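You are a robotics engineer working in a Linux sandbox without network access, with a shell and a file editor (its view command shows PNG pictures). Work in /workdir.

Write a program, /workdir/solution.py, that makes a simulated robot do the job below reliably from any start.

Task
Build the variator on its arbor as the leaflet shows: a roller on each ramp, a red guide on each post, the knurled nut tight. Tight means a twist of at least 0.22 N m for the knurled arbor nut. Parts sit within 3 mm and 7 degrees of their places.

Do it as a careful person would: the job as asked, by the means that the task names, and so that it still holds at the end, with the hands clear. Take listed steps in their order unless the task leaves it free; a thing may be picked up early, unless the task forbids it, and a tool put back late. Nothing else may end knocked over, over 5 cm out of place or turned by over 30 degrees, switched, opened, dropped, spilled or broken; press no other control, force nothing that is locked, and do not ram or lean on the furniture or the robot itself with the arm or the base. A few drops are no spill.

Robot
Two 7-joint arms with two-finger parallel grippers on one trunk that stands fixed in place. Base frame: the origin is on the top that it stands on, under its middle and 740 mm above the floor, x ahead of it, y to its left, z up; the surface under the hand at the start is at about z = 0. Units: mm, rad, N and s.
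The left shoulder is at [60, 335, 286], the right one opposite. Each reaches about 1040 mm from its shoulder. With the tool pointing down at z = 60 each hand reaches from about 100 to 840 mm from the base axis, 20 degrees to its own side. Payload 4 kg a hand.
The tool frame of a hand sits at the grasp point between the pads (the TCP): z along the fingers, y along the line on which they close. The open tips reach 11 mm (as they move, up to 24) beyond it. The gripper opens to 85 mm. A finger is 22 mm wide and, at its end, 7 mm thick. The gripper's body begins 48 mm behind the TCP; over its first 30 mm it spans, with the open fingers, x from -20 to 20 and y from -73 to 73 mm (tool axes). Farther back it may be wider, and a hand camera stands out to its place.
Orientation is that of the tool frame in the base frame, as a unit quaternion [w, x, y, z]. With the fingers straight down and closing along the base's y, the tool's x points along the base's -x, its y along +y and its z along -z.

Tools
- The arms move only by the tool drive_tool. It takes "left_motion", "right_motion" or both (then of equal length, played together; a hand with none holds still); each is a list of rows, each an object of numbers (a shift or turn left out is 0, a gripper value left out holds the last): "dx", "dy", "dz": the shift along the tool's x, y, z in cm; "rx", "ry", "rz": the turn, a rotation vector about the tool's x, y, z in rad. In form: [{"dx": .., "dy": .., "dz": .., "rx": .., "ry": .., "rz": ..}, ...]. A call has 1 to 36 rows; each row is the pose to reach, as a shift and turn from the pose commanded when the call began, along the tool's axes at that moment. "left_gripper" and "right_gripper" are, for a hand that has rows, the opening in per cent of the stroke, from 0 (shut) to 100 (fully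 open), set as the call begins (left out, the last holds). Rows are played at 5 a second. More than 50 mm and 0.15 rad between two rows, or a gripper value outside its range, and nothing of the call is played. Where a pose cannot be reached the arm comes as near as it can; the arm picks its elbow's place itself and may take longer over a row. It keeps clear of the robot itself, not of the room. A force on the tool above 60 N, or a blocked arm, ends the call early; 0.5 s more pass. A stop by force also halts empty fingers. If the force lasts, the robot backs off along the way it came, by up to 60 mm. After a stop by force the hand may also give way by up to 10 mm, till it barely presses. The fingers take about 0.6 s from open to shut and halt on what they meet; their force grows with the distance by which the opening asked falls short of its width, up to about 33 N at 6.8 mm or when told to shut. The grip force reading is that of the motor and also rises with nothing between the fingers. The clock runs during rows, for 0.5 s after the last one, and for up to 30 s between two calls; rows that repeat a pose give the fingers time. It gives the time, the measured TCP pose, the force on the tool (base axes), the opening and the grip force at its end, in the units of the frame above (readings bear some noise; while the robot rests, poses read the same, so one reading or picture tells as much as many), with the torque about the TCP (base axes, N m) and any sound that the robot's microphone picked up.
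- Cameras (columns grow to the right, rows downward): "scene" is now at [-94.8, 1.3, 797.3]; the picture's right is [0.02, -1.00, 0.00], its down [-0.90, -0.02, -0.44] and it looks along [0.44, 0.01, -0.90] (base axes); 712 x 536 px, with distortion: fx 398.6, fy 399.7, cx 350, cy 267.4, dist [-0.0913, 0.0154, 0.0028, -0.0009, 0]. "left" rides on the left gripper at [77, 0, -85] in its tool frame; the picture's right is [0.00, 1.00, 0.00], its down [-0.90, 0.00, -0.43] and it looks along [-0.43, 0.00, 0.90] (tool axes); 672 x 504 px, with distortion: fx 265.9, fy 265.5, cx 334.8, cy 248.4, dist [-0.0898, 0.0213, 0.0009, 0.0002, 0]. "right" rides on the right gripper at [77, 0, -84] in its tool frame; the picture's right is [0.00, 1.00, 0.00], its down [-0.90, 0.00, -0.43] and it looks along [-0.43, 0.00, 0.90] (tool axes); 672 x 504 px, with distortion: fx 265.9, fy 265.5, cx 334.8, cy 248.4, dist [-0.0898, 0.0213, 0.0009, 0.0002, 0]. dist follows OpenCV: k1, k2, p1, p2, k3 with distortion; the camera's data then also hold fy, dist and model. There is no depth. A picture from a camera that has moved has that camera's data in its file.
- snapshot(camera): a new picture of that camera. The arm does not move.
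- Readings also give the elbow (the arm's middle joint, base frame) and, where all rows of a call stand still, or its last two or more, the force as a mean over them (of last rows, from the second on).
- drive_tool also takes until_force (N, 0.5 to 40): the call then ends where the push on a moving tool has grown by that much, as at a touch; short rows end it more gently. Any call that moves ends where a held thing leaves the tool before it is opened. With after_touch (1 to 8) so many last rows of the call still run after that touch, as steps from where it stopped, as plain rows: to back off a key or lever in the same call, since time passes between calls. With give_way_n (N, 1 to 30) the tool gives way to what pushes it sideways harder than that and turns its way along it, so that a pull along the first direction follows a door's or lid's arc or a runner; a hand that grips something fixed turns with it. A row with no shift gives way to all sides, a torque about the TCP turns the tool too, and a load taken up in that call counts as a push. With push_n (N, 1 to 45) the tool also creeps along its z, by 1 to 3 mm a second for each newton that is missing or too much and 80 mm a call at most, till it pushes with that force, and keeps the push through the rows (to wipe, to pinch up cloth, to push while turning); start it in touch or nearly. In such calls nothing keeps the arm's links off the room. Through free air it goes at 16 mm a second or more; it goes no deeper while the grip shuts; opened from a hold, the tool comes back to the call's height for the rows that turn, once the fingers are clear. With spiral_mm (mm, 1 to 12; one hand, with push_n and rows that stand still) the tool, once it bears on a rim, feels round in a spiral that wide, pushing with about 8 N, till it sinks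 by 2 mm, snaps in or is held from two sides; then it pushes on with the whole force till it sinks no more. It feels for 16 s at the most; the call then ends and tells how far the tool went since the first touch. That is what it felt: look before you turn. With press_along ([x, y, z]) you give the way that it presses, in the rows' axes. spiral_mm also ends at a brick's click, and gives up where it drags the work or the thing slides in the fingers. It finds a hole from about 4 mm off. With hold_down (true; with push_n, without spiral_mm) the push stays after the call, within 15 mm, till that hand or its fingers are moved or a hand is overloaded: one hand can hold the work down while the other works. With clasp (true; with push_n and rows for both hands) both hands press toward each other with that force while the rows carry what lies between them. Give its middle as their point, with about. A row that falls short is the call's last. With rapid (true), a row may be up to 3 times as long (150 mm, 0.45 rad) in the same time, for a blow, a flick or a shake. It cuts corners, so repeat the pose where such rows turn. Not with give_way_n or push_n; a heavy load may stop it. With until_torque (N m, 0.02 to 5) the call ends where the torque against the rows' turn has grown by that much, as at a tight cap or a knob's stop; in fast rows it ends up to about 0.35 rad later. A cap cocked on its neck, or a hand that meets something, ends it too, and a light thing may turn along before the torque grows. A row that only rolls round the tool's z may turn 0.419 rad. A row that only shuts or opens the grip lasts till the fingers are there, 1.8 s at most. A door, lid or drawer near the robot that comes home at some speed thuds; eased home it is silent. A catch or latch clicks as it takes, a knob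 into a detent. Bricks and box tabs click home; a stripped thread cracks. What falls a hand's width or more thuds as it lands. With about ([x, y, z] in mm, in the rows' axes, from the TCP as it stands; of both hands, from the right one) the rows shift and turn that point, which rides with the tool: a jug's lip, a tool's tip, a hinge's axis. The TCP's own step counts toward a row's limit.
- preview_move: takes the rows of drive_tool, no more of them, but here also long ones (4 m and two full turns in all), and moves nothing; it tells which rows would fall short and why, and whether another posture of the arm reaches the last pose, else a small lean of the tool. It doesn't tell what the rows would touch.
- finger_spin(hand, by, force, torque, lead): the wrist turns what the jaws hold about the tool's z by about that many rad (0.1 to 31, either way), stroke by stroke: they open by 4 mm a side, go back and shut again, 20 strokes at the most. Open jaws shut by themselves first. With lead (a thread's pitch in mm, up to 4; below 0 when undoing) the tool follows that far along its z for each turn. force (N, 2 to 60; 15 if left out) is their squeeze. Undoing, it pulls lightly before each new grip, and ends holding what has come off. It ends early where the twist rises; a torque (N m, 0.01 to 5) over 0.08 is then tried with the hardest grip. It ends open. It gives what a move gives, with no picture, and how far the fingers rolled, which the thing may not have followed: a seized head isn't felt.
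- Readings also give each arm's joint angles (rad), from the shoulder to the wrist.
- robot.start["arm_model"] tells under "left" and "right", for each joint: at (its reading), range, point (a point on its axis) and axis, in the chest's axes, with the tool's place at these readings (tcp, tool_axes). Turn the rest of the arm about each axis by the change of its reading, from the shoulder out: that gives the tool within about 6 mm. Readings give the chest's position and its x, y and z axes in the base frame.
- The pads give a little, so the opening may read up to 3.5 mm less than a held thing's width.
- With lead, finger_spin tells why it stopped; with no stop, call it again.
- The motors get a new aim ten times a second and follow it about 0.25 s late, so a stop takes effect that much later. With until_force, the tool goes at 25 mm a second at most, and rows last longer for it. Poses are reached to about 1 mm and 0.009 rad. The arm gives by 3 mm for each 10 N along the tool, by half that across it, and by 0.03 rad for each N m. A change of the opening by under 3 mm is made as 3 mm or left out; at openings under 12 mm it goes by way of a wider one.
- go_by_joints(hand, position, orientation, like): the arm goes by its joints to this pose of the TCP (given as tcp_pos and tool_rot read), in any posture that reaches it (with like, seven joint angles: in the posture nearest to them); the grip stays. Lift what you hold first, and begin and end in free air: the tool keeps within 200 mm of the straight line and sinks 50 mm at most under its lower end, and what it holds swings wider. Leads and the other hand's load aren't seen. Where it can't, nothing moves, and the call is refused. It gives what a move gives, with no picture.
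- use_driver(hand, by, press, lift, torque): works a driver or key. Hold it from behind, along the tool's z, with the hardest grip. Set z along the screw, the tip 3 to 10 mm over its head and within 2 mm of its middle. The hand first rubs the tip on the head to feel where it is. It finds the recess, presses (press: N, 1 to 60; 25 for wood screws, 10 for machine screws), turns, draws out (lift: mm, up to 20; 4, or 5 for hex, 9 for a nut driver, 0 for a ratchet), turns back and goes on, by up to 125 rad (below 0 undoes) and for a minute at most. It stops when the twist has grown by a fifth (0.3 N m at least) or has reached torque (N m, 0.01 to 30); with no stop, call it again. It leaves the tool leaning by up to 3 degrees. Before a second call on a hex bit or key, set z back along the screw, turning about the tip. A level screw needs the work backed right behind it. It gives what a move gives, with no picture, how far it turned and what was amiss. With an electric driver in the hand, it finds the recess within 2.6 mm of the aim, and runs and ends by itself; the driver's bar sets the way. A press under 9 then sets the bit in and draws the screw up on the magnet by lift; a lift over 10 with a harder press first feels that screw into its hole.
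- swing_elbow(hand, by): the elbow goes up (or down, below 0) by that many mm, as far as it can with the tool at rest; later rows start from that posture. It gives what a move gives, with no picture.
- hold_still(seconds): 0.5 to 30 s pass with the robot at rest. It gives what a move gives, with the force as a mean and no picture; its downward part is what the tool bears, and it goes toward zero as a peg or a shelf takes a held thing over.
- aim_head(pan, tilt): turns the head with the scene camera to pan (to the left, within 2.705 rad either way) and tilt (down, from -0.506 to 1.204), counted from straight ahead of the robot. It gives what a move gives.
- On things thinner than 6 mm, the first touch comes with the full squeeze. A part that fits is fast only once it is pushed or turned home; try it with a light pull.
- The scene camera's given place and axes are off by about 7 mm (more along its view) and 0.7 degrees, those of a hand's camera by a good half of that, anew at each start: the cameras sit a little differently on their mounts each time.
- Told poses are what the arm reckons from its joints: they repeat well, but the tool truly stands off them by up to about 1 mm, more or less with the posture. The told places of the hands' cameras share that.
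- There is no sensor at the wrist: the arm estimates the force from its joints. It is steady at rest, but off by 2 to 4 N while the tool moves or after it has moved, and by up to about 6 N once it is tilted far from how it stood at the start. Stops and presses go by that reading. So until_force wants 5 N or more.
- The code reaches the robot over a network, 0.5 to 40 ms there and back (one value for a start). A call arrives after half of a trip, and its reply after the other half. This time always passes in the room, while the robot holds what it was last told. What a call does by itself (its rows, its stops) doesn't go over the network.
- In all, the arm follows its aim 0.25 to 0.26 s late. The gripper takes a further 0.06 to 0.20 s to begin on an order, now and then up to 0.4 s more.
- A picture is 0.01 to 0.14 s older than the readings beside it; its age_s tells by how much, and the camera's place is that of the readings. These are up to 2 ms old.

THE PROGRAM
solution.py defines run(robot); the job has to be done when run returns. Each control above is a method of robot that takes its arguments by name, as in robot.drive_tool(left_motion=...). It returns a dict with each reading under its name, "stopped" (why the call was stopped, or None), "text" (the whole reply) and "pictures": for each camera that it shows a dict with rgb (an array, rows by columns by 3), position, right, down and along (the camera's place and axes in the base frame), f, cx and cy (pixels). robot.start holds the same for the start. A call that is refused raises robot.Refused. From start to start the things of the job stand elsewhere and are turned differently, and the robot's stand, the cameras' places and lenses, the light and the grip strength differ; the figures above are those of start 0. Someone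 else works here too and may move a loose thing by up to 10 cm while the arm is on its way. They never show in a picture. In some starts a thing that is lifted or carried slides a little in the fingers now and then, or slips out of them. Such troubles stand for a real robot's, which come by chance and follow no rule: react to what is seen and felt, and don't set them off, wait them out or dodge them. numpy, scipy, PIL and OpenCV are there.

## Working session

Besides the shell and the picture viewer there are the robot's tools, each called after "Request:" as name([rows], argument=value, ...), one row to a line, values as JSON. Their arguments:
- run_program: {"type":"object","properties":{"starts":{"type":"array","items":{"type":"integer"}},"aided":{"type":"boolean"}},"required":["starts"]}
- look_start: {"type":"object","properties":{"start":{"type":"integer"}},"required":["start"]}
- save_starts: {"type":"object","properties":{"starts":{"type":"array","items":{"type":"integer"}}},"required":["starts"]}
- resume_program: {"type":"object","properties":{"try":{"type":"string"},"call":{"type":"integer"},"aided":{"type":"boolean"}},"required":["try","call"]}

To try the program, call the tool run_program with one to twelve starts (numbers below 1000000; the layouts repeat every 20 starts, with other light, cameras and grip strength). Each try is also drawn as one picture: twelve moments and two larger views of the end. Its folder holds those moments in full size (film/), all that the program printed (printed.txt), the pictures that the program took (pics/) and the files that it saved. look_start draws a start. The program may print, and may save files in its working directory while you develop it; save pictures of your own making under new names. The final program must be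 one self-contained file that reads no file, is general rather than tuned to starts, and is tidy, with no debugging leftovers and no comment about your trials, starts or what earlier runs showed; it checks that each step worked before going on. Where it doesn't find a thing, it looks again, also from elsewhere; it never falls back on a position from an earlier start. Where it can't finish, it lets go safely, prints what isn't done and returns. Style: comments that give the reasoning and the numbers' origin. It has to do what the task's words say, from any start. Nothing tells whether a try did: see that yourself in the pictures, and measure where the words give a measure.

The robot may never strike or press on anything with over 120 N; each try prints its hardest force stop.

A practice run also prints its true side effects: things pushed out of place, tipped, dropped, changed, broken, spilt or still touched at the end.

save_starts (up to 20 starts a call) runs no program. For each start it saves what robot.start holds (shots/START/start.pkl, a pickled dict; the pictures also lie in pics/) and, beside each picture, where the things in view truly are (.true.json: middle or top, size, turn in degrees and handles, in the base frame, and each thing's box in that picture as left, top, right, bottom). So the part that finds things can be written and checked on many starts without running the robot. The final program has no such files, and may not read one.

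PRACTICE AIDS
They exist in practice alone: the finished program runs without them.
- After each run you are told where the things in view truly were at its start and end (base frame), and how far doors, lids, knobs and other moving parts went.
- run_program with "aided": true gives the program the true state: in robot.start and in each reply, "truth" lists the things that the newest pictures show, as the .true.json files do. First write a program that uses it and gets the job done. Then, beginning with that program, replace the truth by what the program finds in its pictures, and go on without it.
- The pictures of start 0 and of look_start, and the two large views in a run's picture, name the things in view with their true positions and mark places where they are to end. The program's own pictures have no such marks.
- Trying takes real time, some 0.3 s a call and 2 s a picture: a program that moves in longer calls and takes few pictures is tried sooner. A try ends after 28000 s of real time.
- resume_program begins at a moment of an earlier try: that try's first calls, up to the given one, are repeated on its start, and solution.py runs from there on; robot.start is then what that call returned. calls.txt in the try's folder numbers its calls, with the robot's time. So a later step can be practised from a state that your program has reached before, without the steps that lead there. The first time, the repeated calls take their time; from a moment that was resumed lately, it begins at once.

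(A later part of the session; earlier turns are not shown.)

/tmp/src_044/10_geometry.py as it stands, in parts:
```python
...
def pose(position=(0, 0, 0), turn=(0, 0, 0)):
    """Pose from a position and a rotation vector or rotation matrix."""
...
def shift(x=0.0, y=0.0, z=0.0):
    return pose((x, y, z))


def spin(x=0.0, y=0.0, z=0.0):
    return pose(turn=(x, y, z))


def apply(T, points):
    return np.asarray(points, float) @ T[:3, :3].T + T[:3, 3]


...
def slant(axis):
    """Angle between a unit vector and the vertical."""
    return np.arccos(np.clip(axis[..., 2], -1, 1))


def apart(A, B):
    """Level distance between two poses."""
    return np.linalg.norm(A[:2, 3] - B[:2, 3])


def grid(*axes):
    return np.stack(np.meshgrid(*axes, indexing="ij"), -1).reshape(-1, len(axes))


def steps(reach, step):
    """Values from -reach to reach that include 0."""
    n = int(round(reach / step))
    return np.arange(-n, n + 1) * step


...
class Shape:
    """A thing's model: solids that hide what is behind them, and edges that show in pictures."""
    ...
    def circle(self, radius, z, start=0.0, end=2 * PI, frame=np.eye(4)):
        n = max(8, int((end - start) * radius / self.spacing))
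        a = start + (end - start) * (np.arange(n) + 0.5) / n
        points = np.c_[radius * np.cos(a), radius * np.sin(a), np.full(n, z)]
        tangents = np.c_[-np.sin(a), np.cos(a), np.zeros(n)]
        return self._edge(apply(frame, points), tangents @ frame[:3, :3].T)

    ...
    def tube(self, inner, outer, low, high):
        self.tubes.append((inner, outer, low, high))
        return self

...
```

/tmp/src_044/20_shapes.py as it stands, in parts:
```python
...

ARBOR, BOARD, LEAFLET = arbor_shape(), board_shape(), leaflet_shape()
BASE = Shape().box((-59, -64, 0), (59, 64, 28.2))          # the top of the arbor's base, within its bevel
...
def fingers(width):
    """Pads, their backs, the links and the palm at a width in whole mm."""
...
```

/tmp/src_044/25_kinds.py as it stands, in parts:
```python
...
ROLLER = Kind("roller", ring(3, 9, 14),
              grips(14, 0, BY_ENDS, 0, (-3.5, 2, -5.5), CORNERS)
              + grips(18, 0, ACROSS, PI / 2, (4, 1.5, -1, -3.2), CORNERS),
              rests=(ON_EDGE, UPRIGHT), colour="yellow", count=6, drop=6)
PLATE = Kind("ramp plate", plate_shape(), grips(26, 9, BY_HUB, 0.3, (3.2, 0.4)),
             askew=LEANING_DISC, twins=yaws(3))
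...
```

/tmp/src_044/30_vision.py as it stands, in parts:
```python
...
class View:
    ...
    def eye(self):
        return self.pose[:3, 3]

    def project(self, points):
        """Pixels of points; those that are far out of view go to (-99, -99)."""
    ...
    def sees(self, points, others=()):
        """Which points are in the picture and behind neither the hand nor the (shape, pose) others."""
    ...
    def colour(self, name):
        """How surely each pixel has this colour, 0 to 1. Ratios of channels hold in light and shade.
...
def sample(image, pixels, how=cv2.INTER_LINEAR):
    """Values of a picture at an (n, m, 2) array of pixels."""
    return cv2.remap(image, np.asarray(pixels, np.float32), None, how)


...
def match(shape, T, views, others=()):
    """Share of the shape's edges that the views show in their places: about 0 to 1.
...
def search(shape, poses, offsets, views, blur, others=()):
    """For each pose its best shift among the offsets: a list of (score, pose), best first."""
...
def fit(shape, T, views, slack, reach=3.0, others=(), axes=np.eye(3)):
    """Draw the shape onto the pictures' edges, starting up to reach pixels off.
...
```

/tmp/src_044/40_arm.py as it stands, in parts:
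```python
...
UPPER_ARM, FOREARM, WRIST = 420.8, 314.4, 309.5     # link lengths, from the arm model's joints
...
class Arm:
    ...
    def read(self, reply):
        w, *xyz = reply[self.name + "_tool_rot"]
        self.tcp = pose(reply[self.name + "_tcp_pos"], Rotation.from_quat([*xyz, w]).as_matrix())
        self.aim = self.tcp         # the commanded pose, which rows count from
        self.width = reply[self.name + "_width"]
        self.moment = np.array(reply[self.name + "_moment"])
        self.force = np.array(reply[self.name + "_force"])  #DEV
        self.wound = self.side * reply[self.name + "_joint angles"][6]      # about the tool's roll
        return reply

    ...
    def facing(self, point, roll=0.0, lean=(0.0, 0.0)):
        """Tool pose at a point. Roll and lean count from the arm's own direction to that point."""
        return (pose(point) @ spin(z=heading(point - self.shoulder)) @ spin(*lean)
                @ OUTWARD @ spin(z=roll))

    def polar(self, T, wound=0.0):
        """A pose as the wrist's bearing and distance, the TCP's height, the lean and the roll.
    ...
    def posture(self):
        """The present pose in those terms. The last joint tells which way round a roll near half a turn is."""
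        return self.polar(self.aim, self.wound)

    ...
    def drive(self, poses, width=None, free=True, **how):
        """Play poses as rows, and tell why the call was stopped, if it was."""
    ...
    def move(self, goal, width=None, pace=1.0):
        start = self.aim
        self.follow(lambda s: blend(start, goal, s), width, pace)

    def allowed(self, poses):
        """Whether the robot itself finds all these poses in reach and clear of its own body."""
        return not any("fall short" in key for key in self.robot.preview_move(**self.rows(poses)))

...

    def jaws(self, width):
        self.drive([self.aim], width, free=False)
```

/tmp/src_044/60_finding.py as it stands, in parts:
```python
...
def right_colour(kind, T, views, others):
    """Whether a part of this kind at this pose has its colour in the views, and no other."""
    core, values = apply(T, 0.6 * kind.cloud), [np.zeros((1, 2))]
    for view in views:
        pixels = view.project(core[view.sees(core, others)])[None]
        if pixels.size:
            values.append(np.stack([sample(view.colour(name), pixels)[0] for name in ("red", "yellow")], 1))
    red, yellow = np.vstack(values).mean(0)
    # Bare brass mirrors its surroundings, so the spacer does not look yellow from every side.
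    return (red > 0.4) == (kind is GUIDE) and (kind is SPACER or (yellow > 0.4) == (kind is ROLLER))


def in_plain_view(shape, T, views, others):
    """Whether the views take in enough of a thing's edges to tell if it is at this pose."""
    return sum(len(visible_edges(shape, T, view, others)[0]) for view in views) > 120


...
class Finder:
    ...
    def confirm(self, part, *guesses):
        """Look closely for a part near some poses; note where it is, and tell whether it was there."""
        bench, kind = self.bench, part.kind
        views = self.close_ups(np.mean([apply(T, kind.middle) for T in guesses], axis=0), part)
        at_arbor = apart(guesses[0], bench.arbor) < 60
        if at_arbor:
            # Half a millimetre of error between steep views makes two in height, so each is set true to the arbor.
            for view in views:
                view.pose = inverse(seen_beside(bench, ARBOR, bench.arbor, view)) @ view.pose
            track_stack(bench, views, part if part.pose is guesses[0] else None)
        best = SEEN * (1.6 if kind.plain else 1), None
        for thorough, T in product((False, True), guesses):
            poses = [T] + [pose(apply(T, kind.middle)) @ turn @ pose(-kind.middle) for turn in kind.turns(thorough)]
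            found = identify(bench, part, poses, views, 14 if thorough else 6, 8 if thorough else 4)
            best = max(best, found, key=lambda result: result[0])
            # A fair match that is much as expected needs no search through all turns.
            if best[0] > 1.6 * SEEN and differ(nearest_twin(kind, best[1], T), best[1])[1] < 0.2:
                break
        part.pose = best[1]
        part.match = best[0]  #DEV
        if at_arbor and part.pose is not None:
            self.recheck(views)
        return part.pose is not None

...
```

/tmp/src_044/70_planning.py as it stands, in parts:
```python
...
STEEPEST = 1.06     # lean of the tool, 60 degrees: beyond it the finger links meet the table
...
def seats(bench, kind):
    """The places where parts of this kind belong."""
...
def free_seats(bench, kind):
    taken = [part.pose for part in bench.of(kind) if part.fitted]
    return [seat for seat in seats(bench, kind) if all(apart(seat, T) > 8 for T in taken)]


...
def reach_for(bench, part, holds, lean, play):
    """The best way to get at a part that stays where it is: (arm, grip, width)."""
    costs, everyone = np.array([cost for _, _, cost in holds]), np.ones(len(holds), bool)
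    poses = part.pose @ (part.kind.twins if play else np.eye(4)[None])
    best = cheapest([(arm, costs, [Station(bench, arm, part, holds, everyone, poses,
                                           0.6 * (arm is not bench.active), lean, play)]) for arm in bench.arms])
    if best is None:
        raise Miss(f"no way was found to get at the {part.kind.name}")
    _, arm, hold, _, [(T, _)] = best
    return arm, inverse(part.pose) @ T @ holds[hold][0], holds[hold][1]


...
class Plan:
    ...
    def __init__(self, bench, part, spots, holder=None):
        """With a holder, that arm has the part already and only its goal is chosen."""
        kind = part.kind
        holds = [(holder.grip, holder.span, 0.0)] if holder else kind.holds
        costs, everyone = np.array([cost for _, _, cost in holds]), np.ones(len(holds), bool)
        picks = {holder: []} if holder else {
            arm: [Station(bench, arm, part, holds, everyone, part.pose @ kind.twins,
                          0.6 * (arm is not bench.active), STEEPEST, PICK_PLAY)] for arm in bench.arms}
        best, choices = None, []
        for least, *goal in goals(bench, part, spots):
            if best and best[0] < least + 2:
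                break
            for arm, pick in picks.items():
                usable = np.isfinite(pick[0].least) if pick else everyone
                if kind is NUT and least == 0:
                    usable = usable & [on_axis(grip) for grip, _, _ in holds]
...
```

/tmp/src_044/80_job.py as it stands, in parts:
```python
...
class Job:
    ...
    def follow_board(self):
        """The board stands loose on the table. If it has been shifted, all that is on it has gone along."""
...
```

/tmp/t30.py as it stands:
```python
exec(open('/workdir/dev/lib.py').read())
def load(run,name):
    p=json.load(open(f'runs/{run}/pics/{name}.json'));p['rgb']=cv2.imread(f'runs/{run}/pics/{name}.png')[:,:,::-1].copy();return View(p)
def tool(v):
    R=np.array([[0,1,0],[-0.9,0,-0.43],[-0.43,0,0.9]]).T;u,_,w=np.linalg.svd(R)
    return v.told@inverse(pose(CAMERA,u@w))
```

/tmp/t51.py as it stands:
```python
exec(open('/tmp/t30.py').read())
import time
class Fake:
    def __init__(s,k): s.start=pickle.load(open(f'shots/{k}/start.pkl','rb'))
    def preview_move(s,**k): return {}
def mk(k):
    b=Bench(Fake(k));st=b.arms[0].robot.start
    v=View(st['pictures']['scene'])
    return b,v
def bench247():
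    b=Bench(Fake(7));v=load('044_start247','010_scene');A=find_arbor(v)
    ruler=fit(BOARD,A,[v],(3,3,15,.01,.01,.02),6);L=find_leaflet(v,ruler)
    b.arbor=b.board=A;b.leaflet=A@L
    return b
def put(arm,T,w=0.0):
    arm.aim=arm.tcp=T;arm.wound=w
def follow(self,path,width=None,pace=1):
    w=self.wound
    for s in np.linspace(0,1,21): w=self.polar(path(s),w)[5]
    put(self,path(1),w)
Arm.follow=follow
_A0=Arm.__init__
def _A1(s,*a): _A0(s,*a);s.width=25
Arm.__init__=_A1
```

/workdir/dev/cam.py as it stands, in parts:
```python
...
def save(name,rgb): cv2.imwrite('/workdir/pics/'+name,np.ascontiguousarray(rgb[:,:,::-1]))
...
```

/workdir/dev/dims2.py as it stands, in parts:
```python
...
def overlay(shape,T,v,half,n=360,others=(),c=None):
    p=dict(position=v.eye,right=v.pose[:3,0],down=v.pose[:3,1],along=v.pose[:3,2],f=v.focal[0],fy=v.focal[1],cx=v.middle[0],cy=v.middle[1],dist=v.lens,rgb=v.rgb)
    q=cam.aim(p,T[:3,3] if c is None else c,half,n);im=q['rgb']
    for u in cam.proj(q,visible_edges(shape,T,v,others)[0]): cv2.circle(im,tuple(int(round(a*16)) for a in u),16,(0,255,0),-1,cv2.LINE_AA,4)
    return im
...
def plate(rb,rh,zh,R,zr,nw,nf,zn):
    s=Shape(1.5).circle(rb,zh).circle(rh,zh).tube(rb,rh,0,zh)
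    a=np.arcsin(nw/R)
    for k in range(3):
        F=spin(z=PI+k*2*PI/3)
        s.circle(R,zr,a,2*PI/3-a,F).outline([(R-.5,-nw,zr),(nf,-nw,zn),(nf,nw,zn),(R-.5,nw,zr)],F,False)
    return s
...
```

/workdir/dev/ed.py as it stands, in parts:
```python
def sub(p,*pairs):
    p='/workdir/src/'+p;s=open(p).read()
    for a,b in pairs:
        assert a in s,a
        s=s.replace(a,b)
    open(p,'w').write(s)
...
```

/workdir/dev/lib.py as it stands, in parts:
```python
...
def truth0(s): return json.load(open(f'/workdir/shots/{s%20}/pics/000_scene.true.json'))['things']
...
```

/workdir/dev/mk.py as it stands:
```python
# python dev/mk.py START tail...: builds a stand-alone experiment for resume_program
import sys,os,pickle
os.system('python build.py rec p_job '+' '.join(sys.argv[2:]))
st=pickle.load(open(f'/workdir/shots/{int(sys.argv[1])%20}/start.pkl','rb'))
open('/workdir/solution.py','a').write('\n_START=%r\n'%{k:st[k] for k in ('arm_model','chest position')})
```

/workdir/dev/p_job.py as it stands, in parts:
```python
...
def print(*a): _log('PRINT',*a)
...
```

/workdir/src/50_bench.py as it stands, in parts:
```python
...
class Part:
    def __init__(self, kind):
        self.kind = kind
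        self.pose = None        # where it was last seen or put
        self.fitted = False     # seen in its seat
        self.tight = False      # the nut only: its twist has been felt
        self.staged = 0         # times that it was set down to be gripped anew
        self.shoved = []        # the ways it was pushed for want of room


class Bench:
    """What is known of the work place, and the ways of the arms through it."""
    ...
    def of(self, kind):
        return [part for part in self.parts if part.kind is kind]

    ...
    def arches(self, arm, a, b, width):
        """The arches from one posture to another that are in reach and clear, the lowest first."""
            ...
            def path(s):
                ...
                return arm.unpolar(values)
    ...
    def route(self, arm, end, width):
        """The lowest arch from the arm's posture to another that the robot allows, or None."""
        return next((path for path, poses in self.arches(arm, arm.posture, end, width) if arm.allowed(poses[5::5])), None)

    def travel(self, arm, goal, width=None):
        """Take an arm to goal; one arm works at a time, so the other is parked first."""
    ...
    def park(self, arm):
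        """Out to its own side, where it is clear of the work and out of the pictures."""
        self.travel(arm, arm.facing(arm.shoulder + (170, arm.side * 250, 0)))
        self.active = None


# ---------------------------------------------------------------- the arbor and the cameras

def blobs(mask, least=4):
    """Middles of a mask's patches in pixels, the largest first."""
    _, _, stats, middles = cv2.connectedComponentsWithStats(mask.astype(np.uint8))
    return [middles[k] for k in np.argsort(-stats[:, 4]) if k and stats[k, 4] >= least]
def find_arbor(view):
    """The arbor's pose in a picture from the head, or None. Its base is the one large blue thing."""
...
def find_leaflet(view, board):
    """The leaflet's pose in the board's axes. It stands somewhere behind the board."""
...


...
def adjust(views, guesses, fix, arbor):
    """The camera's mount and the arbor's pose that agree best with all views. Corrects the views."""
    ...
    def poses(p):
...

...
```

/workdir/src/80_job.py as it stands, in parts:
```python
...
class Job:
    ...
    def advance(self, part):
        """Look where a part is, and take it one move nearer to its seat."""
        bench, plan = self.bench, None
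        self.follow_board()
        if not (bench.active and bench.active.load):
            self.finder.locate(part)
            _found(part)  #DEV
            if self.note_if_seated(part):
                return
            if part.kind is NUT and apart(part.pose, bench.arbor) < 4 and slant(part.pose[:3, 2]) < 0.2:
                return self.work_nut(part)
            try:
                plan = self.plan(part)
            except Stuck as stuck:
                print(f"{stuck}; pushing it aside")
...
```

Request:
resume_program(try="044_start247", call=780)

```text
start 247: the program ran to its end; ended at 911 s after 4 calls; force stops 0; side effects: none; picture: runs/049_start247/film.png
truly, at the start (base frame, mm): brass spacer middle [215.0, 180.0, 23.0], turned -90.0 degrees; drive boss middle [216.0, 129.0, 29.0], turned 54.0 degrees; variator pulley middle [345.0, 230.0, 33.0], turned -90.0 degrees; roller weight middle [205.0, -90.0, 21.0], turned -90.0 degrees; roller weight middle [205.0, -145.0, 21.0], turned -90.0 degrees; roller weight middle [205.0, -200.0, 21.0], turned -90.0 degrees; roller weight middle [260.0, -90.0, 21.0], turned -90.0 degrees; roller weight middle [260.0, -145.0, 21.0], turned -90.0 degrees; roller weight middle [260.0, -200.0, 21.0], turned -90.0 degrees; ramp plate middle [365.0, -130.0, 26.0], turned -90.0 degrees; slide guide middle [142.0, -290.0, 9.0], turned -102.0 degrees; slide guide middle [341.0, -297.0, 21.0], turned -20.0 degrees; slide guide middle [467.0, -226.0, 9.0], turned 80.0 degrees; arbor washer middle [385.0, -235.0, 22.0], turned -90.0 degrees; knurled arbor nut middle [173.0, 305.0, 20.0], turned -3.0 degrees; variator leaflet middle [563.0, 66.0, 133.0], turned -92.0 degrees
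truly, at the end (base frame, mm): variator pulley middle [310.0, 40.0, 78.0], turned -92.0 degrees; ramp plate middle [310.0, 40.0, 96.0], turned -91.0 degrees; slide guide middle [329.0, 5.0, 94.0], turned -62.0 degrees; slide guide middle [331.0, 73.0, 94.0], turned 58.0 degrees; slide guide middle [272.0, 41.0, 94.0], turned 178.0 degrees; arbor washer middle [311.0, 40.0, 104.0], turned -67.0 degrees; knurled arbor nut middle [173.0, 305.0, 20.0], turned -3.0 degrees
0 [ 229.9 -580.2  285.8] refused it found no way there; nothing moved
-0.4 time_s: 911.5
left_tcp_pos: [230.7, 580.1, 285.1]
left_tool_rot: [0.002, 0.885, 0.466, -0.003]
left_force: [1.4, -0.9, -2.9]
left_moment: [0.07, 0.2, -0.15]
left_width: 85.2
left_grasp_force: 0.1
left_joint angles: [-0.127, 0.009, 0.869, 1.93, -0.007, 1.213, 0.028]
left_elbow: [66.9, 339.0, 707.1]
right_tcp_pos: [297.9, -679.2, 309.9]
right_tool_rot: [0.092, 0.866, -0.459, 0.178]
right_force: [-1.2, -0.8, 0.9]
right_moment: [0.04, -0.1, 0.09]
right_width: 85.2
right_grasp_force: 0.1
right_joint angles: [0.127, -0.016, 1.115, 1.943, 0.007, 0.805, 0.012]
right_elbow: [60.0, -338.8, 707.0]
chest position: [-0.1, -0.2, 285.8]
chest axes: [[1.0, 0.0, 0.0], [0.0, 1.0, 0.0], [0.0, 0.0, 1.0]]
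head pan, tilt: [-0.002, 1.098]
calls 4 real 14 s cpu 1 s
```

```bash
cd /workdir && python - <<'E'
exec(open('/workdir/dev/ed.py').read())
sub('40_arm.py',('''        self.wound = self.side * reply[self.name + "_joint angles"][6]      # about the tool's roll
''','''        self.joints = reply[self.name + "_joint angles"]
        self.flipped = self.joints[5] < 0       # the wrist has passed through straight and bends the other way
'''),
('''        return self.polar(self.aim, self.wound)''','''        return self.polar(self.aim, self.side * self.joints[6] * (not self.flipped))'''),
('''    def jaws(self, width):
        self.drive([self.aim], width, free=False)
''','''    def jaws(self, width):
        self.drive([self.aim], width, free=False)

    def unflip(self):
        """Bring a flipped wrist back. With the tool leaning out toward the forearm's line, it sways little."""
        self.move(self.aim @ shift(z=-WRIST) @ spin(y=0.7) @ shift(z=WRIST))
        *xyz, w = Rotation.from_matrix(self.aim[:3, :3]).as_quat().tolist()
        self.read(self.robot.go_by_joints(hand=self.name, position=self.aim[:3, 3].tolist(), orientation=[w, *xyz],
                                          like=[*self.joints[:4], 0, abs(self.joints[5]), 0]))
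'''))
sub('50_bench.py',('''        self.travel(arm, arm.facing(arm.shoulder + (170, arm.side * 250, 0)))
        self.active = None
''','''        self.travel(arm, arm.facing(arm.shoulder + (170, arm.side * 250, 0)))
        self.active = None
        if arm.flipped:
            arm.unflip()

    def reluctance(self, arm, part):
        """The cost of sending an arm to a part: changing arms takes time, and it may have been barred there."""
        return 0.6 * (arm is not self.active) + 2 * sum(apart(T, part.pose) < 70 for T in arm.barred)
'''),
('''        return next((path for path, poses in self.arches(arm, arm.posture, end, width) if arm.allowed(poses[5::5])), None)
''','''        arches = self.arches(arm, arm.posture, end, width)
        return next((path for path, poses in arches if arm.allowed(poses[5::5])), None)
'''))
sub('70_planning.py',('0.6 * (arm is not bench.active), lean, play)','bench.reluctance(arm, part), lean, play)'),
('0.6 * (arm is not bench.active), STEEPEST','bench.reluctance(arm, part), STEEPEST'))
sub('80_job.py',('''        bench, plan = self.bench, None
        self.follow_board()
''','''        bench, plan = self.bench, None
        if bench.active and bench.active.flipped:
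            bench.park(bench.active)
        self.follow_board()
'''))
E
sed -i 's/arm.aim=arm.tcp=T;arm.wound=w/arm.aim=arm.tcp=T;arm.joints=[0,0,0,1,0,1,w*arm.side];arm.flipped=False/; s/w=self.wound/w=self.posture[5]/' /tmp/t51.py
cat > dev/p_probe.py <<'E'
def _run(robot):
    robot.start={**_START,**robot.hold_still(seconds=0.5)}
    b=Bench(robot);arm=b.active=b.arms[1];_print(arm.tcp[:3,3],arm.joints,arm.posture)
    b.park(arm);_print(arm.tcp[:3,3],arm.joints,arm.posture)
    b.travel(arm,arm.facing(np.array([173,305,90.]),1.3));_print(arm.tcp[:3,3],arm.joints,arm.posture)
E
python dev/mk.py 247 p_probe; awk '$1>625 && $1<680 {printf "%s:%s:%s ",$1,$2,substr($4,1,4)}' runs/044_start247/calls.txt
```

```text
2266 lines
626:732.1:driv 627:732.1:snap 628:732.2:prev 629:734.1:driv 630:734.2:snap 631:734.3:prev 632:736.4:driv 633:736.5:snap 634:736.6:prev 635:738.5:driv 636:738.5:snap 637:738.6:prev 638:741.2:driv 639:741.2:snap 640:741.3:prev 641:742.9:driv 642:743.0:prev 643:748.1:driv 644:748.1:snap 645:748.2:prev 646:750.4:driv 647:750.4:snap 648:750.5:prev 649:752.6:driv 650:752.7:snap 651:752.8:prev 652:754.7:driv 653:754.8:snap 654:754.9:prev 655:757.0:driv 656:757.0:snap 657:757.1:prev 658:759.1:driv 659:759.1:snap 660:759.2:prev 661:761.8:driv 662:761.8:snap 663:791.9:prev 664:795.0:driv 665:795.0:snap 666:795.1:prev 667:796.5:driv 668:796.5:snap 669:796.6:prev 670:797.9:driv 671:798.0:snap 672:799.0:prev 673:800.6:driv 674:800.6:prev 675:800.6:snap 676:801.9:driv 677:803.6:driv 678:804.6:driv 679:806.7:driv 
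```

Request:
resume_program(try="044_start247", call=621)

```text
start 247: the program ran to its end; ended at 750 s after 8 calls; force stops 1, the hardest at 62 N; side effects: variator leaflet is still touched; picture: runs/050_start247/film.png
truly, at the start (base frame, mm): brass spacer middle [215.0, 180.0, 23.0], turned -90.0 degrees; drive boss middle [216.0, 129.0, 29.0], turned 54.0 degrees; variator pulley middle [345.0, 230.0, 33.0], turned -90.0 degrees; roller weight middle [205.0, -90.0, 21.0], turned -90.0 degrees; roller weight middle [205.0, -145.0, 21.0], turned -90.0 degrees; roller weight middle [205.0, -200.0, 21.0], turned -90.0 degrees; roller weight middle [260.0, -90.0, 21.0], turned -90.0 degrees; roller weight middle [260.0, -145.0, 21.0], turned -90.0 degrees; roller weight middle [260.0, -200.0, 21.0], turned -90.0 degrees; ramp plate middle [365.0, -130.0, 26.0], turned -90.0 degrees; slide guide middle [142.0, -290.0, 9.0], turned -102.0 degrees; slide guide middle [341.0, -297.0, 21.0], turned -20.0 degrees; slide guide middle [467.0, -226.0, 9.0], turned 80.0 degrees; arbor washer middle [385.0, -235.0, 22.0], turned -90.0 degrees; knurled arbor nut middle [173.0, 305.0, 20.0], turned -3.0 degrees; variator leaflet middle [563.0, 66.0, 133.0], turned -92.0 degrees
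truly, at the end (base frame, mm): variator pulley middle [308.0, 40.0, 78.0], turned -92.0 degrees; roller weight middle [330.0, 52.0, 77.0], turned 29.0 degrees; roller weight middle [286.0, 28.0, 77.0], turned -152.0 degrees; roller weight middle [309.0, 65.0, 77.0], turned -90.0 degrees; roller weight middle [308.0, 15.0, 77.0], turned -92.0 degrees; ramp plate middle [308.0, 41.0, 96.0], turned -92.0 degrees; slide guide middle [326.0, 6.0, 94.0], turned -62.0 degrees; slide guide middle [329.0, 73.0, 94.0], turned 59.0 degrees; slide guide middle [468.0, 475.0, 9.0], turned -180.0 degrees; arbor washer middle [384.0, -234.0, 22.0], turned -90.0 degrees; knurled arbor nut middle [170.0, 305.0, 20.0], turned -3.0 degrees; variator leaflet middle [518.0, 180.0, 143.0], turned -90.0 degrees; variator arbor middle [308.0, 41.0, 63.0], turned -90.0 degrees; variator parts board middle [297.0, 41.0, 13.0], turned -90.0 degrees
[163.3  46.1 220.2] [2.023, 0.393, 0.99, 1.84, 2.772, -1.107, -2.742] [  1.3  390.36 220.2    0.     0.     0.  ]
[ 340.5 -745.2  359.3] [0.518, -0.082, 1.454, 1.937, 0.171, 0.52, -0.124] [ -0.98 302.37 359.3    0.01  -0.7   -0.01]
path>.Miss: the right arm was held up: stopped in row 6 (right hand): the force on the tool passed its limit at 62 N (the readings are from after the stop); the commanded pose is now the measured one

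calls 8 real 37 s cpu 1 s
```

```bash
cd /workdir && cat runs/044_start242/printed.txt | uniq -c; cat > /tmp/t50.py <<'E'
exec(open('/tmp/t30.py').read())
import os
run='044_start242'
names=sorted((f[:-4] for f in os.listdir(f'runs/{run}/pics') if f.endswith('.png')), key=lambda s:int(s.split('_')[0]))
for n in names:
    if 625<int(n.split('_')[0])<740:
        if 'scene' in n: print(n); continue
        T=tool(load(run,n)); print(n,T[:3,3].round(0),'lean %.2f'%slant(-T[:3,2]),end=' | ')
E
python /tmp/t50.py;  awk '$1>605 && $1<690 {printf "%s:%s:%s ",$1,$2,substr($4,1,4)}' runs/044_start242/calls.txt
```

```text
      1 The spacer is not where it was; looking round there.
      1 Looking for the spacer all over the bench.
      1 The drive boss is not where it was; looking round there.
      1 the ramp plate has slipped out of the fingers
      1 the jaws shut to 11 mm on the ramp plate
      1 the jaws shut to 14 mm on the ramp plate
      1 the jaws shut to 12 mm on the ramp plate
      1 the jaws shut to 14 mm on the ramp plate
      1 the ramp plate is no longer seen where it was
      1 the jaws shut to 14 mm on the ramp plate
      1 The ramp plate is not where it was; looking round there.
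      3 the jaws shut to 0 mm on the ramp plate
      1 Looking for the ramp plate all over the bench.
     10 the jaws shut to 0 mm on the ramp plate
      1 Not fitted: ramp plate, guide, guide, guide, washer, nut
626_left [310. 141. 142.] lean 0.00 | 629_left [348. 204. 141.] lean 0.00 | 630_scene
633_left [396.  28.  89.] lean 0.00 | 636_left [341. -23.  91.] lean 0.00 | 639_left [386. -81.  90.] lean 0.00 | 643_left [416. -29.  82.] lean 0.00 | 651_scene
654_left [309. 134. 139.] lean 0.00 | 657_left [348. 198. 138.] lean 0.01 | 660_left [415. 164. 139.] lean 0.00 | 663_left [406. 181. 168.] lean 0.00 | 666_left [339. 212. 168.] lean 0.00 | 669_left [302. 148. 168.] lean 0.00 | 673_left [363. 140. 155.] lean 0.00 | 680_scene
683_left [346.  82. 162.] lean 0.00 | 686_left [290. 130. 163.] lean 0.00 | 689_left [331. 191. 163.] lean 0.00 | 693_left [363. 142. 150.] lean 0.01 | 699_scene
702_left [303. 148. 159.] lean 0.00 | 705_left [340. 212. 158.] lean 0.01 | 708_left [409. 181. 158.] lean 0.01 | 711_left [407. 181. 168.] lean 0.00 | 714_left [339. 212. 167.] lean 0.00 | 717_left [302. 148. 168.] lean 0.00 | 721_left [361. 139. 156.] lean 0.01 | 728_scene
731_left [331. 192. 163.] lean 0.00 | 734_left [288. 130. 164.] lean 0.00 | 737_left [346.  82. 163.] lean 0.01 | 606:666.9:prev 607:669.0:driv 608:669.0:prev 609:669.0:snap 610:670.4:driv 611:672.3:driv 612:673.4:driv 613:675.6:driv 614:675.8:prev 615:677.7:driv 616:678.8:driv 617:678.9:snap 618:679.1:prev 619:681.0:driv 620:681.0:snap 621:681.1:prev 622:682.5:driv 623:682.5:snap 624:682.5:prev 625:683.9:driv 626:683.9:snap 627:691.9:prev 628:693.0:driv 629:693.0:snap 630:693.1:prev 631:694.5:driv 632:694.5:snap 633:694.5:prev 634:695.9:driv 635:695.9:snap 636:708.2:prev 637:711.0:driv 638:711.0:prev 639:711.0:snap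 640:712.4:driv 641:714.1:driv 642:715.2:driv 643:716.5:driv 644:718.6:driv 645:718.6:snap 646:718.9:prev 647:720.4:driv 648:720.4:snap 649:720.5:prev 650:721.8:driv 651:721.8:snap 652:721.9:prev 653:723.2:driv 654:723.2:snap 655:732.1:prev 656:734.6:driv 657:734.6:prev 658:734.6:snap 659:736.0:driv 660:738.0:driv 661:739.1:driv 662:740.7:driv 663:742.9:driv 664:742.9:snap 665:743.1:prev 666:744.9:driv 667:745.0:snap 668:745.0:prev 669:746.3:driv 670:746.4:snap 671:746.4:prev 672:747.7:driv 673:747.8:snap 674:755.2:prev 675:756.4:driv 676:756.4:snap 677:756.4:prev 678:757.8:driv 679:757.8:snap 680:757.9:prev 681:759.2:driv 682:759.2:snap 683:771.8:prev 684:775.5:driv 685:775.6:prev 686:775.6:snap 687:777.0:driv 688:778.9:driv 689:780.0:driv 
```

```bash
cd /workdir && cat > /tmp/t50.py <<'E'
exec(open('/tmp/t30.py').read())
import os
run='044_start242'
names=sorted((f[:-4] for f in os.listdir(f'runs/{run}/pics') if f.endswith('.png')), key=lambda s:int(s.split('_')[0]))
for n in names:
    if 740<int(n.split('_')[0])<860:
        if 'scene' in n: print(n); continue
        T=tool(load(run,n)); print(n,T[:3,3].round(0),end=' | ')
A=[overlay([],load(run,n),np.array(c),65,330) for n,c in [('636_left',(415,-28,26)),('654_left',(361,140,100)),('657_left',(361,140,100)),('686_left',(361,140,100)),('734_left',(361,140,100))]]
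B=[overlay([],load(run,n),np.array((360,11,20.)),65,330) for n in [n for n in names if 'left' in n][-4:]]
F=sorted(glob.glob('runs/050_start247/film/*.png'));print(len(F))
B.append(cv2.resize(cv2.imread(F[11])[:,:,::-1],(330,330)))
cam.save('a.png',np.vstack([np.hstack(A),np.hstack(B)]))
E
python /tmp/t50.py
```

```text
741_left [363. 142. 150.] | 747_scene
750_left [408. 181. 159.] | 753_left [341. 212. 159.] | 756_left [303. 147. 159.] | 759_left [302. 147. 168.] | 762_left [339. 212. 168.] | 765_left [406. 181. 167.] | 769_left [369. 136. 155.] | 771_scene
774_left [386.  83. 164.] | 777_left [311.  84. 165.] | 780_left [304. 158. 165.] | 784_left [363. 143. 152.] | 790_scene
793_left [408. 183. 160.] | 796_left [340. 214. 160.] | 799_left [303. 149. 160.] | 802_left [302. 148. 168.] | 805_left [339. 212. 167.] | 808_left [406. 181. 167.] | 811_left [471. 203. 233.] | 814_left [340. 213. 232.] | 817_left [240. 128. 232.] | 821_left [309.  44.  90.] | 824_left [297. -29.  91.] | 827_left [369. -47.  91.] | 831_left [361.  11.  82.] | 837_scene
840_left [321.  14. 105.] | 843_left [375.  67. 105.] | 846_left [430.  24.  80.] | 850_left [361.  12.  82.] | 856_scene
859_left [369. -47.  90.] | 12
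```

View /workdir/pics/a.png

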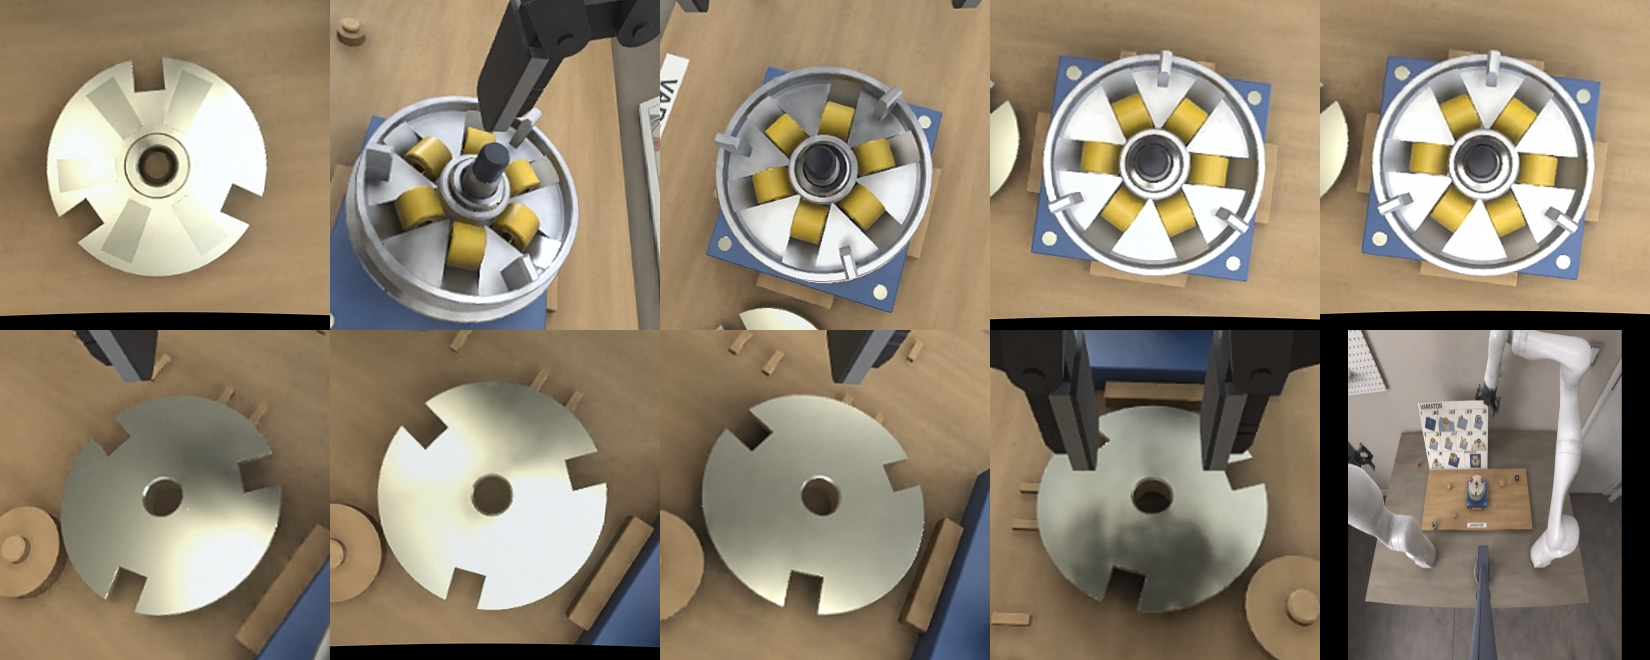

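```bash
cd /workdir && cat > /tmp/t56.py <<'E'
exec(open('/tmp/t30.py').read())
import os,time
class Fake:
    def __init__(s,k): s.start=pickle.load(open(f'shots/{k}/start.pkl','rb'))
    def preview_move(s,**k): return {}
def names_of(run): return sorted((f[:-4] for f in os.listdir(f'runs/{run}/pics') if f.endswith('.png')), key=lambda s:int(s.split('_')[0]))
def bench_of(run):
    """bench with arbor, leaflet and camera mounts worked out from a final run's pictures"""
    b=Bench(Fake(int(run.split('start')[1])%20));N=names_of(run);f=f'/tmp/b_{run}.pkl'
    if not os.path.exists(f):
        v=load(run,[n for n in N if 'scene' in n][1]);A=find_arbor(v)
        ruler=fit(BOARD,A,[v],(3,3,15,.01,.01,.02),6);L=find_leaflet(v,ruler);F={}
        for h in('right','left'):
            views=[];fix=np.eye(4)
            for n in [n for n in N if h in n][1:9]:
                view=load(run,n);view.hand=[(fingers(85),tool(view))];view.pose=view.told@fix
                near=steps(15 if views else 39,1.5)
                score,seen=search(ARBOR,[A@spin(z=y) for y in steps(.04,.02)],grid(near,near,[0]),[view],1.5)[0]
                if score>.12:
                    fix,A=adjust(views+[view],[A]*len(views)+[seen],fix,A);views.append(view)
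            views=[v for v in views if match(ARBOR,A,[v])>.35]
            F[h],A=adjust(views,[A]*len(views),fix,A)
        pickle.dump((A,L,F,ruler),open(f,'wb'))
    A,L,F,b.ruler=pickle.load(open(f,'rb'));b.arbor=b.board=A;b.leaflet=A@L
    for a in b.arms: a.fix=F[a.name]
    def V(n,w=85):
        v=load(run,n);v.hand=[(fingers(w),tool(v))];v.pose=v.told@F[n.split('_')[1]];return v
    return b,V
def seat_all(b,k):
    for p in b.parts[:k]: p.pose=free_seats(b,p.kind)[0]@shift(-1.3*(p.kind is ROLLER));p.fitted=True
_truth=lambda *a:''
E
cat > /tmp/t57.py <<'E'
exec(open('/tmp/t56.py').read())
b,V=bench_of('044_start242');seat_all(b,9);plate=b.of(PLATE)[0];_log=lambda *a:0
class F(Finder):
    def close_ups(s,*a): return s.views
f=F(b)
def yel(T,views):
    core=apply(T,0.6*PLATE.cloud);return np.concatenate([sample(v.colour('yellow'),v.project(core[v.sees(core)])[None])[0] for v in views]).mean()
for ns,G in [((633,636,639),[shift(415,-28,20)]),((654,657,660),[b.arbor@shift(z=68)]),((663,666,669),[b.arbor@shift(z=z) for z in(90,105)]),((683,686,689),[b.arbor@shift(z=95)]),((731,734,737),[b.arbor@shift(z=95)]),((821,824,827),[shift(360,11,20)]),((840,843,846),[shift(360,11,20)])]:
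    f.views=[V(f'{n}_left') for n in ns];plate.pose=None;t=time.process_time()
    if f.confirm(plate,*G): print(ns,plate.pose[:3,3],'tilt %.2f'%slant(plate.pose[:3,2]),'m %.2f'%plate.match,'yellow %.2f'%yel(plate.pose,f.views),'%.0f s'%(time.process_time()-t))
    else: print(ns,'none')
E
python /tmp/t57.py; grep -h "FOUND ramp" runs/*/log.txt | awk '{for(i=1;i<=NF;i++) if($i=="m") printf "%s ",$(i+1)}'; echo;  grep -h "FOUND pulley" runs/*/log.txt | awk '{for(i=1;i<=NF;i++) if($i=="m") printf "%s ",$(i+1)}'
```

```text
(633, 636, 639) [415.64 -30.29  20.  ] tilt 0.00 m 0.89 yellow 0.00 1 s
(654, 657, 660) none
(663, 666, 669) [362.55 138.76  92.89] tilt 0.00 m 0.35 yellow 0.20 18 s
(683, 686, 689) [362.42 140.82  88.51] tilt 0.00 m 0.51 yellow 0.21 2 s
(731, 734, 737) [362.57 140.9   88.18] tilt 0.00 m 0.53 yellow 0.21 2 s
(821, 824, 827) [360.27  11.27  20.  ] tilt 0.00 m 0.68 yellow 0.00 6 s
(840, 843, 846) [359.92  11.56  20.  ] tilt 0.00 m 0.64 yellow 0.00 7 s
0.81 0.71 0.84 0.69 0.72 0.64 0.72 0.59 0.78 0.65 0.80 0.68 0.83 0.65 0.90 0.66 0.87 0.61 0.77 0.61 0.85 0.71 0.84 0.72 0.74 0.63 0.76 0.66 0.85 0.64 0.89 0.72 0.82 0.73 0.80 0.64 0.76 0.64 0.80 0.67 0.89 0.68 0.85 0.68 0.86 0.75 0.77 0.67 0.88 0.65 0.86 0.72 0.87 0.71 0.79 0.63 0.75 0.66 0.69 0.60 0.75 0.63 0.72 0.57 0.89 0.74 0.88 0.70 0.80 0.69 0.82 0.62 0.81 0.63 0.89 0.70 0.78 0.67 0.70 0.67 0.86 0.67 0.81 0.63 0.85 0.62 0.82 0.71 0.81 0.84 0.64 0.89 0.74 0.86 0.63 0.84 0.30 0.33 0.54 0.49 0.51 0.49 0.48 0.52 0.53 0.54 0.50 0.48 0.51 0.47 0.56 0.39 0.70 0.88 0.70 0.71 0.71 0.71 0.72 0.70 0.72 0.71 0.71 0.70 0.71 0.71 0.71 0.70 0.70 0.70 0.69 0.70 0.71 0.86 0.72 0.84 0.68 0.82 0.67 0.87 0.72 0.89 0.86 0.69 0.87 0.82 0.66 0.74 0.63 0.79 0.65 0.84 0.71 
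0.81 0.83 0.84 0.82 0.81 0.82 0.79 0.77 0.78 0.84 0.84 0.82 0.82 0.79 0.78 0.81 0.81 0.77 0.79 0.79 0.77 0.82 0.84 0.81 0.82 0.79 0.78 0.83 0.85 0.84 0.85 0.87 0.85 0.82 0.81 0.79 0.78 0.83 0.83 0.83 0.82 0.83 0.83 0.84 0.82 0.80 0.76 0.83 0.84 0.85 0.82 0.84 0.81 0.83 0.82 0.78 0.80 0.85 0.86 0.81 0.83 0.84 0.83 0.84 0.81 0.86 0.83 0.83 0.83 0.84 0.83 0.78 0.81 0.83 0.85 0.77 0.80 0.84 0.86 0.81 0.84 0.83 0.85 0.75 0.81 0.80 0.83 0.84 0.86 0.85 0.83 0.86 0.82 0.85 0.86 0.82 0.82 0.72 0.79 0.86 0.83 0.84 0.82 0.81 0.81 0.85 0.82 0.83 0.65 0.83 0.82 0.81 0.85 0.81 0.82 0.83 0.84 0.79 0.84 0.87 0.83 0.79 0.79 0.83 0.84 0.83 0.79 0.81 0.83 0.83 0.81 0.82 0.82 0.83 0.79 0.82 0.82 
```

```bash
cd /workdir && ls runs | tr '\n' ' ' | cut -c1-100 >/dev/null; cat > /tmp/t58.py <<'E'
exec(open('/tmp/t56.py').read())
_log=lambda *a:0
def yel(T,views,others=()):
    core=apply(T,0.6*PLATE.cloud);return np.concatenate([[0]]+[sample(v.colour('yellow'),v.project(core[s])[None])[0] for v in views for s in [v.sees(core,others)] if s.any()]).mean()
for run in sys.argv[1:]:
    run=run.split('/')[-1]
    b,V=bench_of(run);seat_all(b,9);N=[n for n in names_of(run) if 'scene' not in n];S=seats(b,PLATE)[0]
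    P=[x for x in truth0(int(run.split('start')[1])) if 'plate' in x['name']]
    out=[];loose=[]
    for n in N[28:]:
        v=V(n);T=v.hand[0][1]
        if 45<apart(T,b.arbor)<90 and T[2,3]<190: out.append(yel(S,[v],[(ARBOR,b.arbor)]))
        if P and 45<apart(T,pose(P[0]['centre']))<90 and T[2,3]<130: loose.append(yel(pose(P[0]['centre'])@shift(z=-6),[v]))
    print(run,'loose max %.2f'%max(loose+[0]),' '.join('%d'%round(100*x) for x in out[-33:]),flush=True)
E
ls -d runs/044* runs/032* | while read d; do [ -d $d/pics ] && echo $d; done > /tmp/L; wc -l /tmp/L; (head -10 /tmp/L | xargs python /tmp/t58.py > /tmp/o1 2>&1 &); tail -n +11 /tmp/L | xargs python /tmp/t58.py; sleep 20; cat /tmp/o1
```

```text
20 /tmp/L
044_start240 loose max 0.02 6 0 6 0 0 0 7 6 13 13 15 19 23 21 29 23 31 34 33 0 0 0 0 0 0 0 0 0 0 0 0 0 0
044_start241 loose max 0.00 20 24 28 23 29 33 32 0 0 0 0 0 0 0 0 0 0 0 0 0 0 0 0 0 0 0 0 0 0 0 0 0 0
044_start242 loose max 0.00 34 26 29 31 32 30 30 32 32 31 28 29 31 32 32 30 30 29 31 31 32 31 29 32 30 30 29 31 32 32 31 29 7
044_start243 loose max 0.00 1 0 0 0 7 5 11 14 15 14 23 20 16 27 25 31 33 30 0 0 0 0 0 0 0 0 0 0 0 0 0 0 0
044_start244 loose max 0.00 6 7 0 0 0 9 6 7 11 7 7 15 11 22 24 29 21 31 30 0 0 0 0 0 0 0 0 0 0 0 0 0 0
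044_start245 loose max 0.00 5 6 0 0 0 7 8 11 11 18 16 22 20 28 21 30 33 30 0 0 0 0 0 0 0 0 0 0 0 0 0 0 0
044_start246 loose max 0.00 16 7 3 7 0 0 0 8 7 14 15 18 21 23 23 31 26 32 36 33 0 0 0 0 0 0 0 0 0 0 0 0 0
044_start247 loose max 0.01 0 0 0 2 4 3 7 9 4 15 15 22 13 1 26 26 34 31 0 0 0 0 0 0 0 0 0 0 0 0 0 0 0
044_start248 loose max 0.00 4 8 0 0 0 7 7 14 13 17 15 22 21 27 29 23 32 35 34 0 0 0 0 0 0 0 0 0 0 0 0 0 0
044_start249 loose max 0.01 5 0 0 0 8 8 13 11 11 18 12 23 18 27 25 33 34 24 0 0 0 0 0 0 0 0 0 0 0 0 0 0 0
032_start230 loose max 0.01 0 0 0 0 0 7 8 12 12 11 15 17 22 18 28 28 33 30 0 0 0 0 0 0 0 0 0 0 0 0 0 0 0
032_start231 loose max 0.01 6 5 9 0 0 0 7 8 14 15 19 19 27 24 32 26 32 37 36 0 0 0 0 0 0 0 0 0 0 0 0 0 0
032_start232 loose max 0.03 2 4 3 5 9 7 0 15 22 24 29 29 20 34 34 0 0 0 0 0 0 0 0 0 0 0 0 0 0 0 0 0 0
032_start233 loose max 0.01 7 4 7 0 0 0 7 7 12 14 17 20 20 26 29 29 5 35 30 0 0 0 0 0 0 0 0 0 0 0 0 0 0
032_start234 loose max 0.00 0 0 0 6 4 13 13 18 14 17 24 20 21 27 15 23 33 29 0 0 0 0 0 0 0 0 0 0 0 0 0 0 0
032_start235 loose max 0.00 0 5 4 12 14 20 13 21 24 23 15 28 25 27 34 33 0 0 0 0 0 0 0 0 0 0 0 0 0 0 0 0 0
032_start236 loose max 0.01 6 5 8 0 0 0 9 8 15 14 10 15 17 22 23 27 21 34 31 0 0 0 0 0 0 0 0 0 0 0 0 0 0
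032_start237 loose max 0.01 2 6 0 0 0 6 7 13 13 14 20 23 19 28 22 28 33 31 0 0 0 0 0 0 0 0 0 0 0 0 0 0 0
032_start238 loose max 0.00 11 7 6 8 10 10 8 10 8 10 8 10 8 12 14 12 14 12 14 12 14 12 13 12 14 12 13 12 13 12 14 12 14
032_start239 loose max 0.02 8 0 0 0 6 7 12 10 17 14 23 21 24 29 21 29 33 32 0 0 0 0 0 0 0 0 0 0 0 0 0 0 0
```

```bash
cd /workdir && python - <<'E'
exec(open('/workdir/dev/ed.py').read())
sub('60_finding.py',('''    red, yellow = np.vstack(values).mean(0)
''','''    red, yellow = np.vstack(values).mean(0)
    # The open pulley can pass for the plate on it, but for its rollers, which make a fifth of it yellow.
    if kind is PLATE and yellow > 0.1:
        return False
'''),
('''def in_plain_view(''','''def hub_is_down(T, views):
    """Whether the plate's disc at this pose shows a bare hole and not its hub."""
    hub, hole = (match(shape, fit(shape, T, views, (0.3, 0.3, 0.5, 0, 0, 0), 2.0), views) for shape in (HUB, HOLE))
    _log('  hub %.2f hole %.2f' % (hub, hole))  #DEV
    return hole > hub


def in_plain_view('''),
('''        part.match = best[0]  #DEV
''','''        part.match = best[0]  #DEV
        part.overturned = kind is PLATE and part.pose is not None and hub_is_down(part.pose, views)
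'''))
sub('50_bench.py',('''        self.staged = 0 ''','''        self.overturned = False     # the plate only: its pose is then that of its disc, as if the hub were up
        self.staged = 0 '''))
sub('20_shapes.py',('''ARBOR, BOARD, LEAFLET = ''','''# The middle of the plate as it shows from above, and when the plate lies upside down.
HUB = Shape(1.0).tube(7.9, 13, 0, 11.75).circle(7.9, 11.75).circle(13, 11.75)
HOLE = Shape(0.5).tube(7.9, 13, 0, 3.6).circle(7.9, 3.6)
ARBOR, BOARD, LEAFLET = '''))
E
sed -i 's/_log=lambda \*a:0/_log=lambda *a:print(*a) if "hub" in a[0] else 0/' /tmp/t57.py; python /tmp/t57.py
cat > /tmp/t59.py <<'E'
exec(open('/tmp/t56.py').read())
_log=lambda *a:print(*a,end=' ') if "hub" in a[0] else 0
class F(Finder):
    def close_ups(s,*a): return s.views
for run in sys.argv[1:]:
    run=run.split('/')[-1]
    b,V=bench_of(run);seat_all(b,9);N=names_of(run);S=seats(b,PLATE)[0];f=F(b);plate=b.parts[9]
    P=pose([x for x in truth0(int(run.split('start')[1])) if 'plate' in x['name']][0]['centre']) if any('plate' in x['name'] for x in truth0(int(run.split('start')[1]))) else None
    if P is None: continue
    print(run,end=' ');got=0
    for i,n in enumerate(N[:-3]):
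        if 'scene' in n and i>25 and not any('scene' in m for m in N[i+1:i+4]):
            f.views=[V(m) for m in N[i+1:i+4]];c=apply(f.views[1].hand[0][1],(75,0,65))
            G=(P@shift(z=-6),S)[got]
            if apart(pose(c),G)<22:
                plate.pose=None
                if f.confirm(plate,G): print('m %.2f |'%plate.match,end=' ')
                got+=1
                if got==2: break
    print(flush=True)
E
(head -10 /tmp/L | xargs python /tmp/t59.py > /tmp/o1 2>&1 &); tail -n +11 /tmp/L | xargs python /tmp/t59.py; sleep 10; cat /tmp/o1
```

```text
  hub 0.77 hole 0.46
(633, 636, 639) [415.64 -30.29  20.  ] tilt 0.00 m 0.89 yellow 0.00 1 s
(654, 657, 660) none
(663, 666, 669) none
(683, 686, 689) none
(731, 734, 737) none
  hub 0.09 hole 0.84
(821, 824, 827) [360.27  11.27  20.  ] tilt 0.00 m 0.68 yellow 0.00 7 s
  hub -0.01 hole 0.86
(840, 843, 846) [359.92  11.56  20.  ] tilt 0.00 m 0.64 yellow 0.00 7 s
044_start240   hub 0.75 hole 0.48 m 0.83 |   hub 0.57 hole 0.45 m 0.63 | 
044_start241   hub 0.72 hole 0.50 m 0.81 |   hub 0.63 hole 0.41 m 0.65 | 
044_start242   hub 0.78 hole 0.46 m 0.89 | 
044_start243   hub 0.73 hole 0.42 m 0.80 |   hub 0.67 hole 0.33 m 0.68 | 
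044_start244   hub 0.76 hole 0.43 m 0.89 |   hub 0.69 hole 0.33 m 0.75 | 
044_start245   hub 0.73 hole 0.44 m 0.80 |   hub 0.63 hole 0.43 m 0.68 | 
044_start246   hub 0.70 hole 0.42 m 0.71 |   hub 0.62 hole 0.34 m 0.66 | 
044_start247   hub 0.70 hole 0.52 m 0.86 |   hub 0.60 hole 0.31 m 0.76 | 
044_start248   hub 0.70 hole 0.43 m 0.75 |   hub 0.63 hole 0.28 m 0.70 | 
044_start249   hub 0.66 hole 0.49 m 0.86 |   hub 0.51 hole 0.40 m 0.57 | 
032_start230   hub 0.64 hole 0.48 m 0.82 |   hub 0.56 hole 0.36 m 0.65 | 
032_start231   hub 0.68 hole 0.38 m 0.74 |   hub 0.65 hole 0.28 m 0.64 | 
032_start232   hub 0.69 hole 0.49 m 0.87 |   hub 0.66 hole 0.35 m 0.66 | 
032_start233   hub 0.68 hole 0.44 m 0.79 |   hub 0.58 hole 0.34 m 0.66 | 
032_start234   hub 0.79 hole 0.44 m 0.87 |   hub 0.66 hole 0.39 m 0.73 | 
032_start235   hub 0.77 hole 0.44 m 0.88 |   hub 0.64 hole 0.36 m 0.63 | 
032_start236   hub 0.69 hole 0.46 m 0.86 |   hub 0.62 hole 0.37 m 0.69 | 
032_start237   hub 0.73 hole 0.48 m 0.79 |   hub 0.66 hole 0.35 m 0.67 | 
032_start238 
032_start239   hub 0.72 hole 0.43 m 0.79 |   hub 0.64 hole 0.37 m 0.69 | 
```

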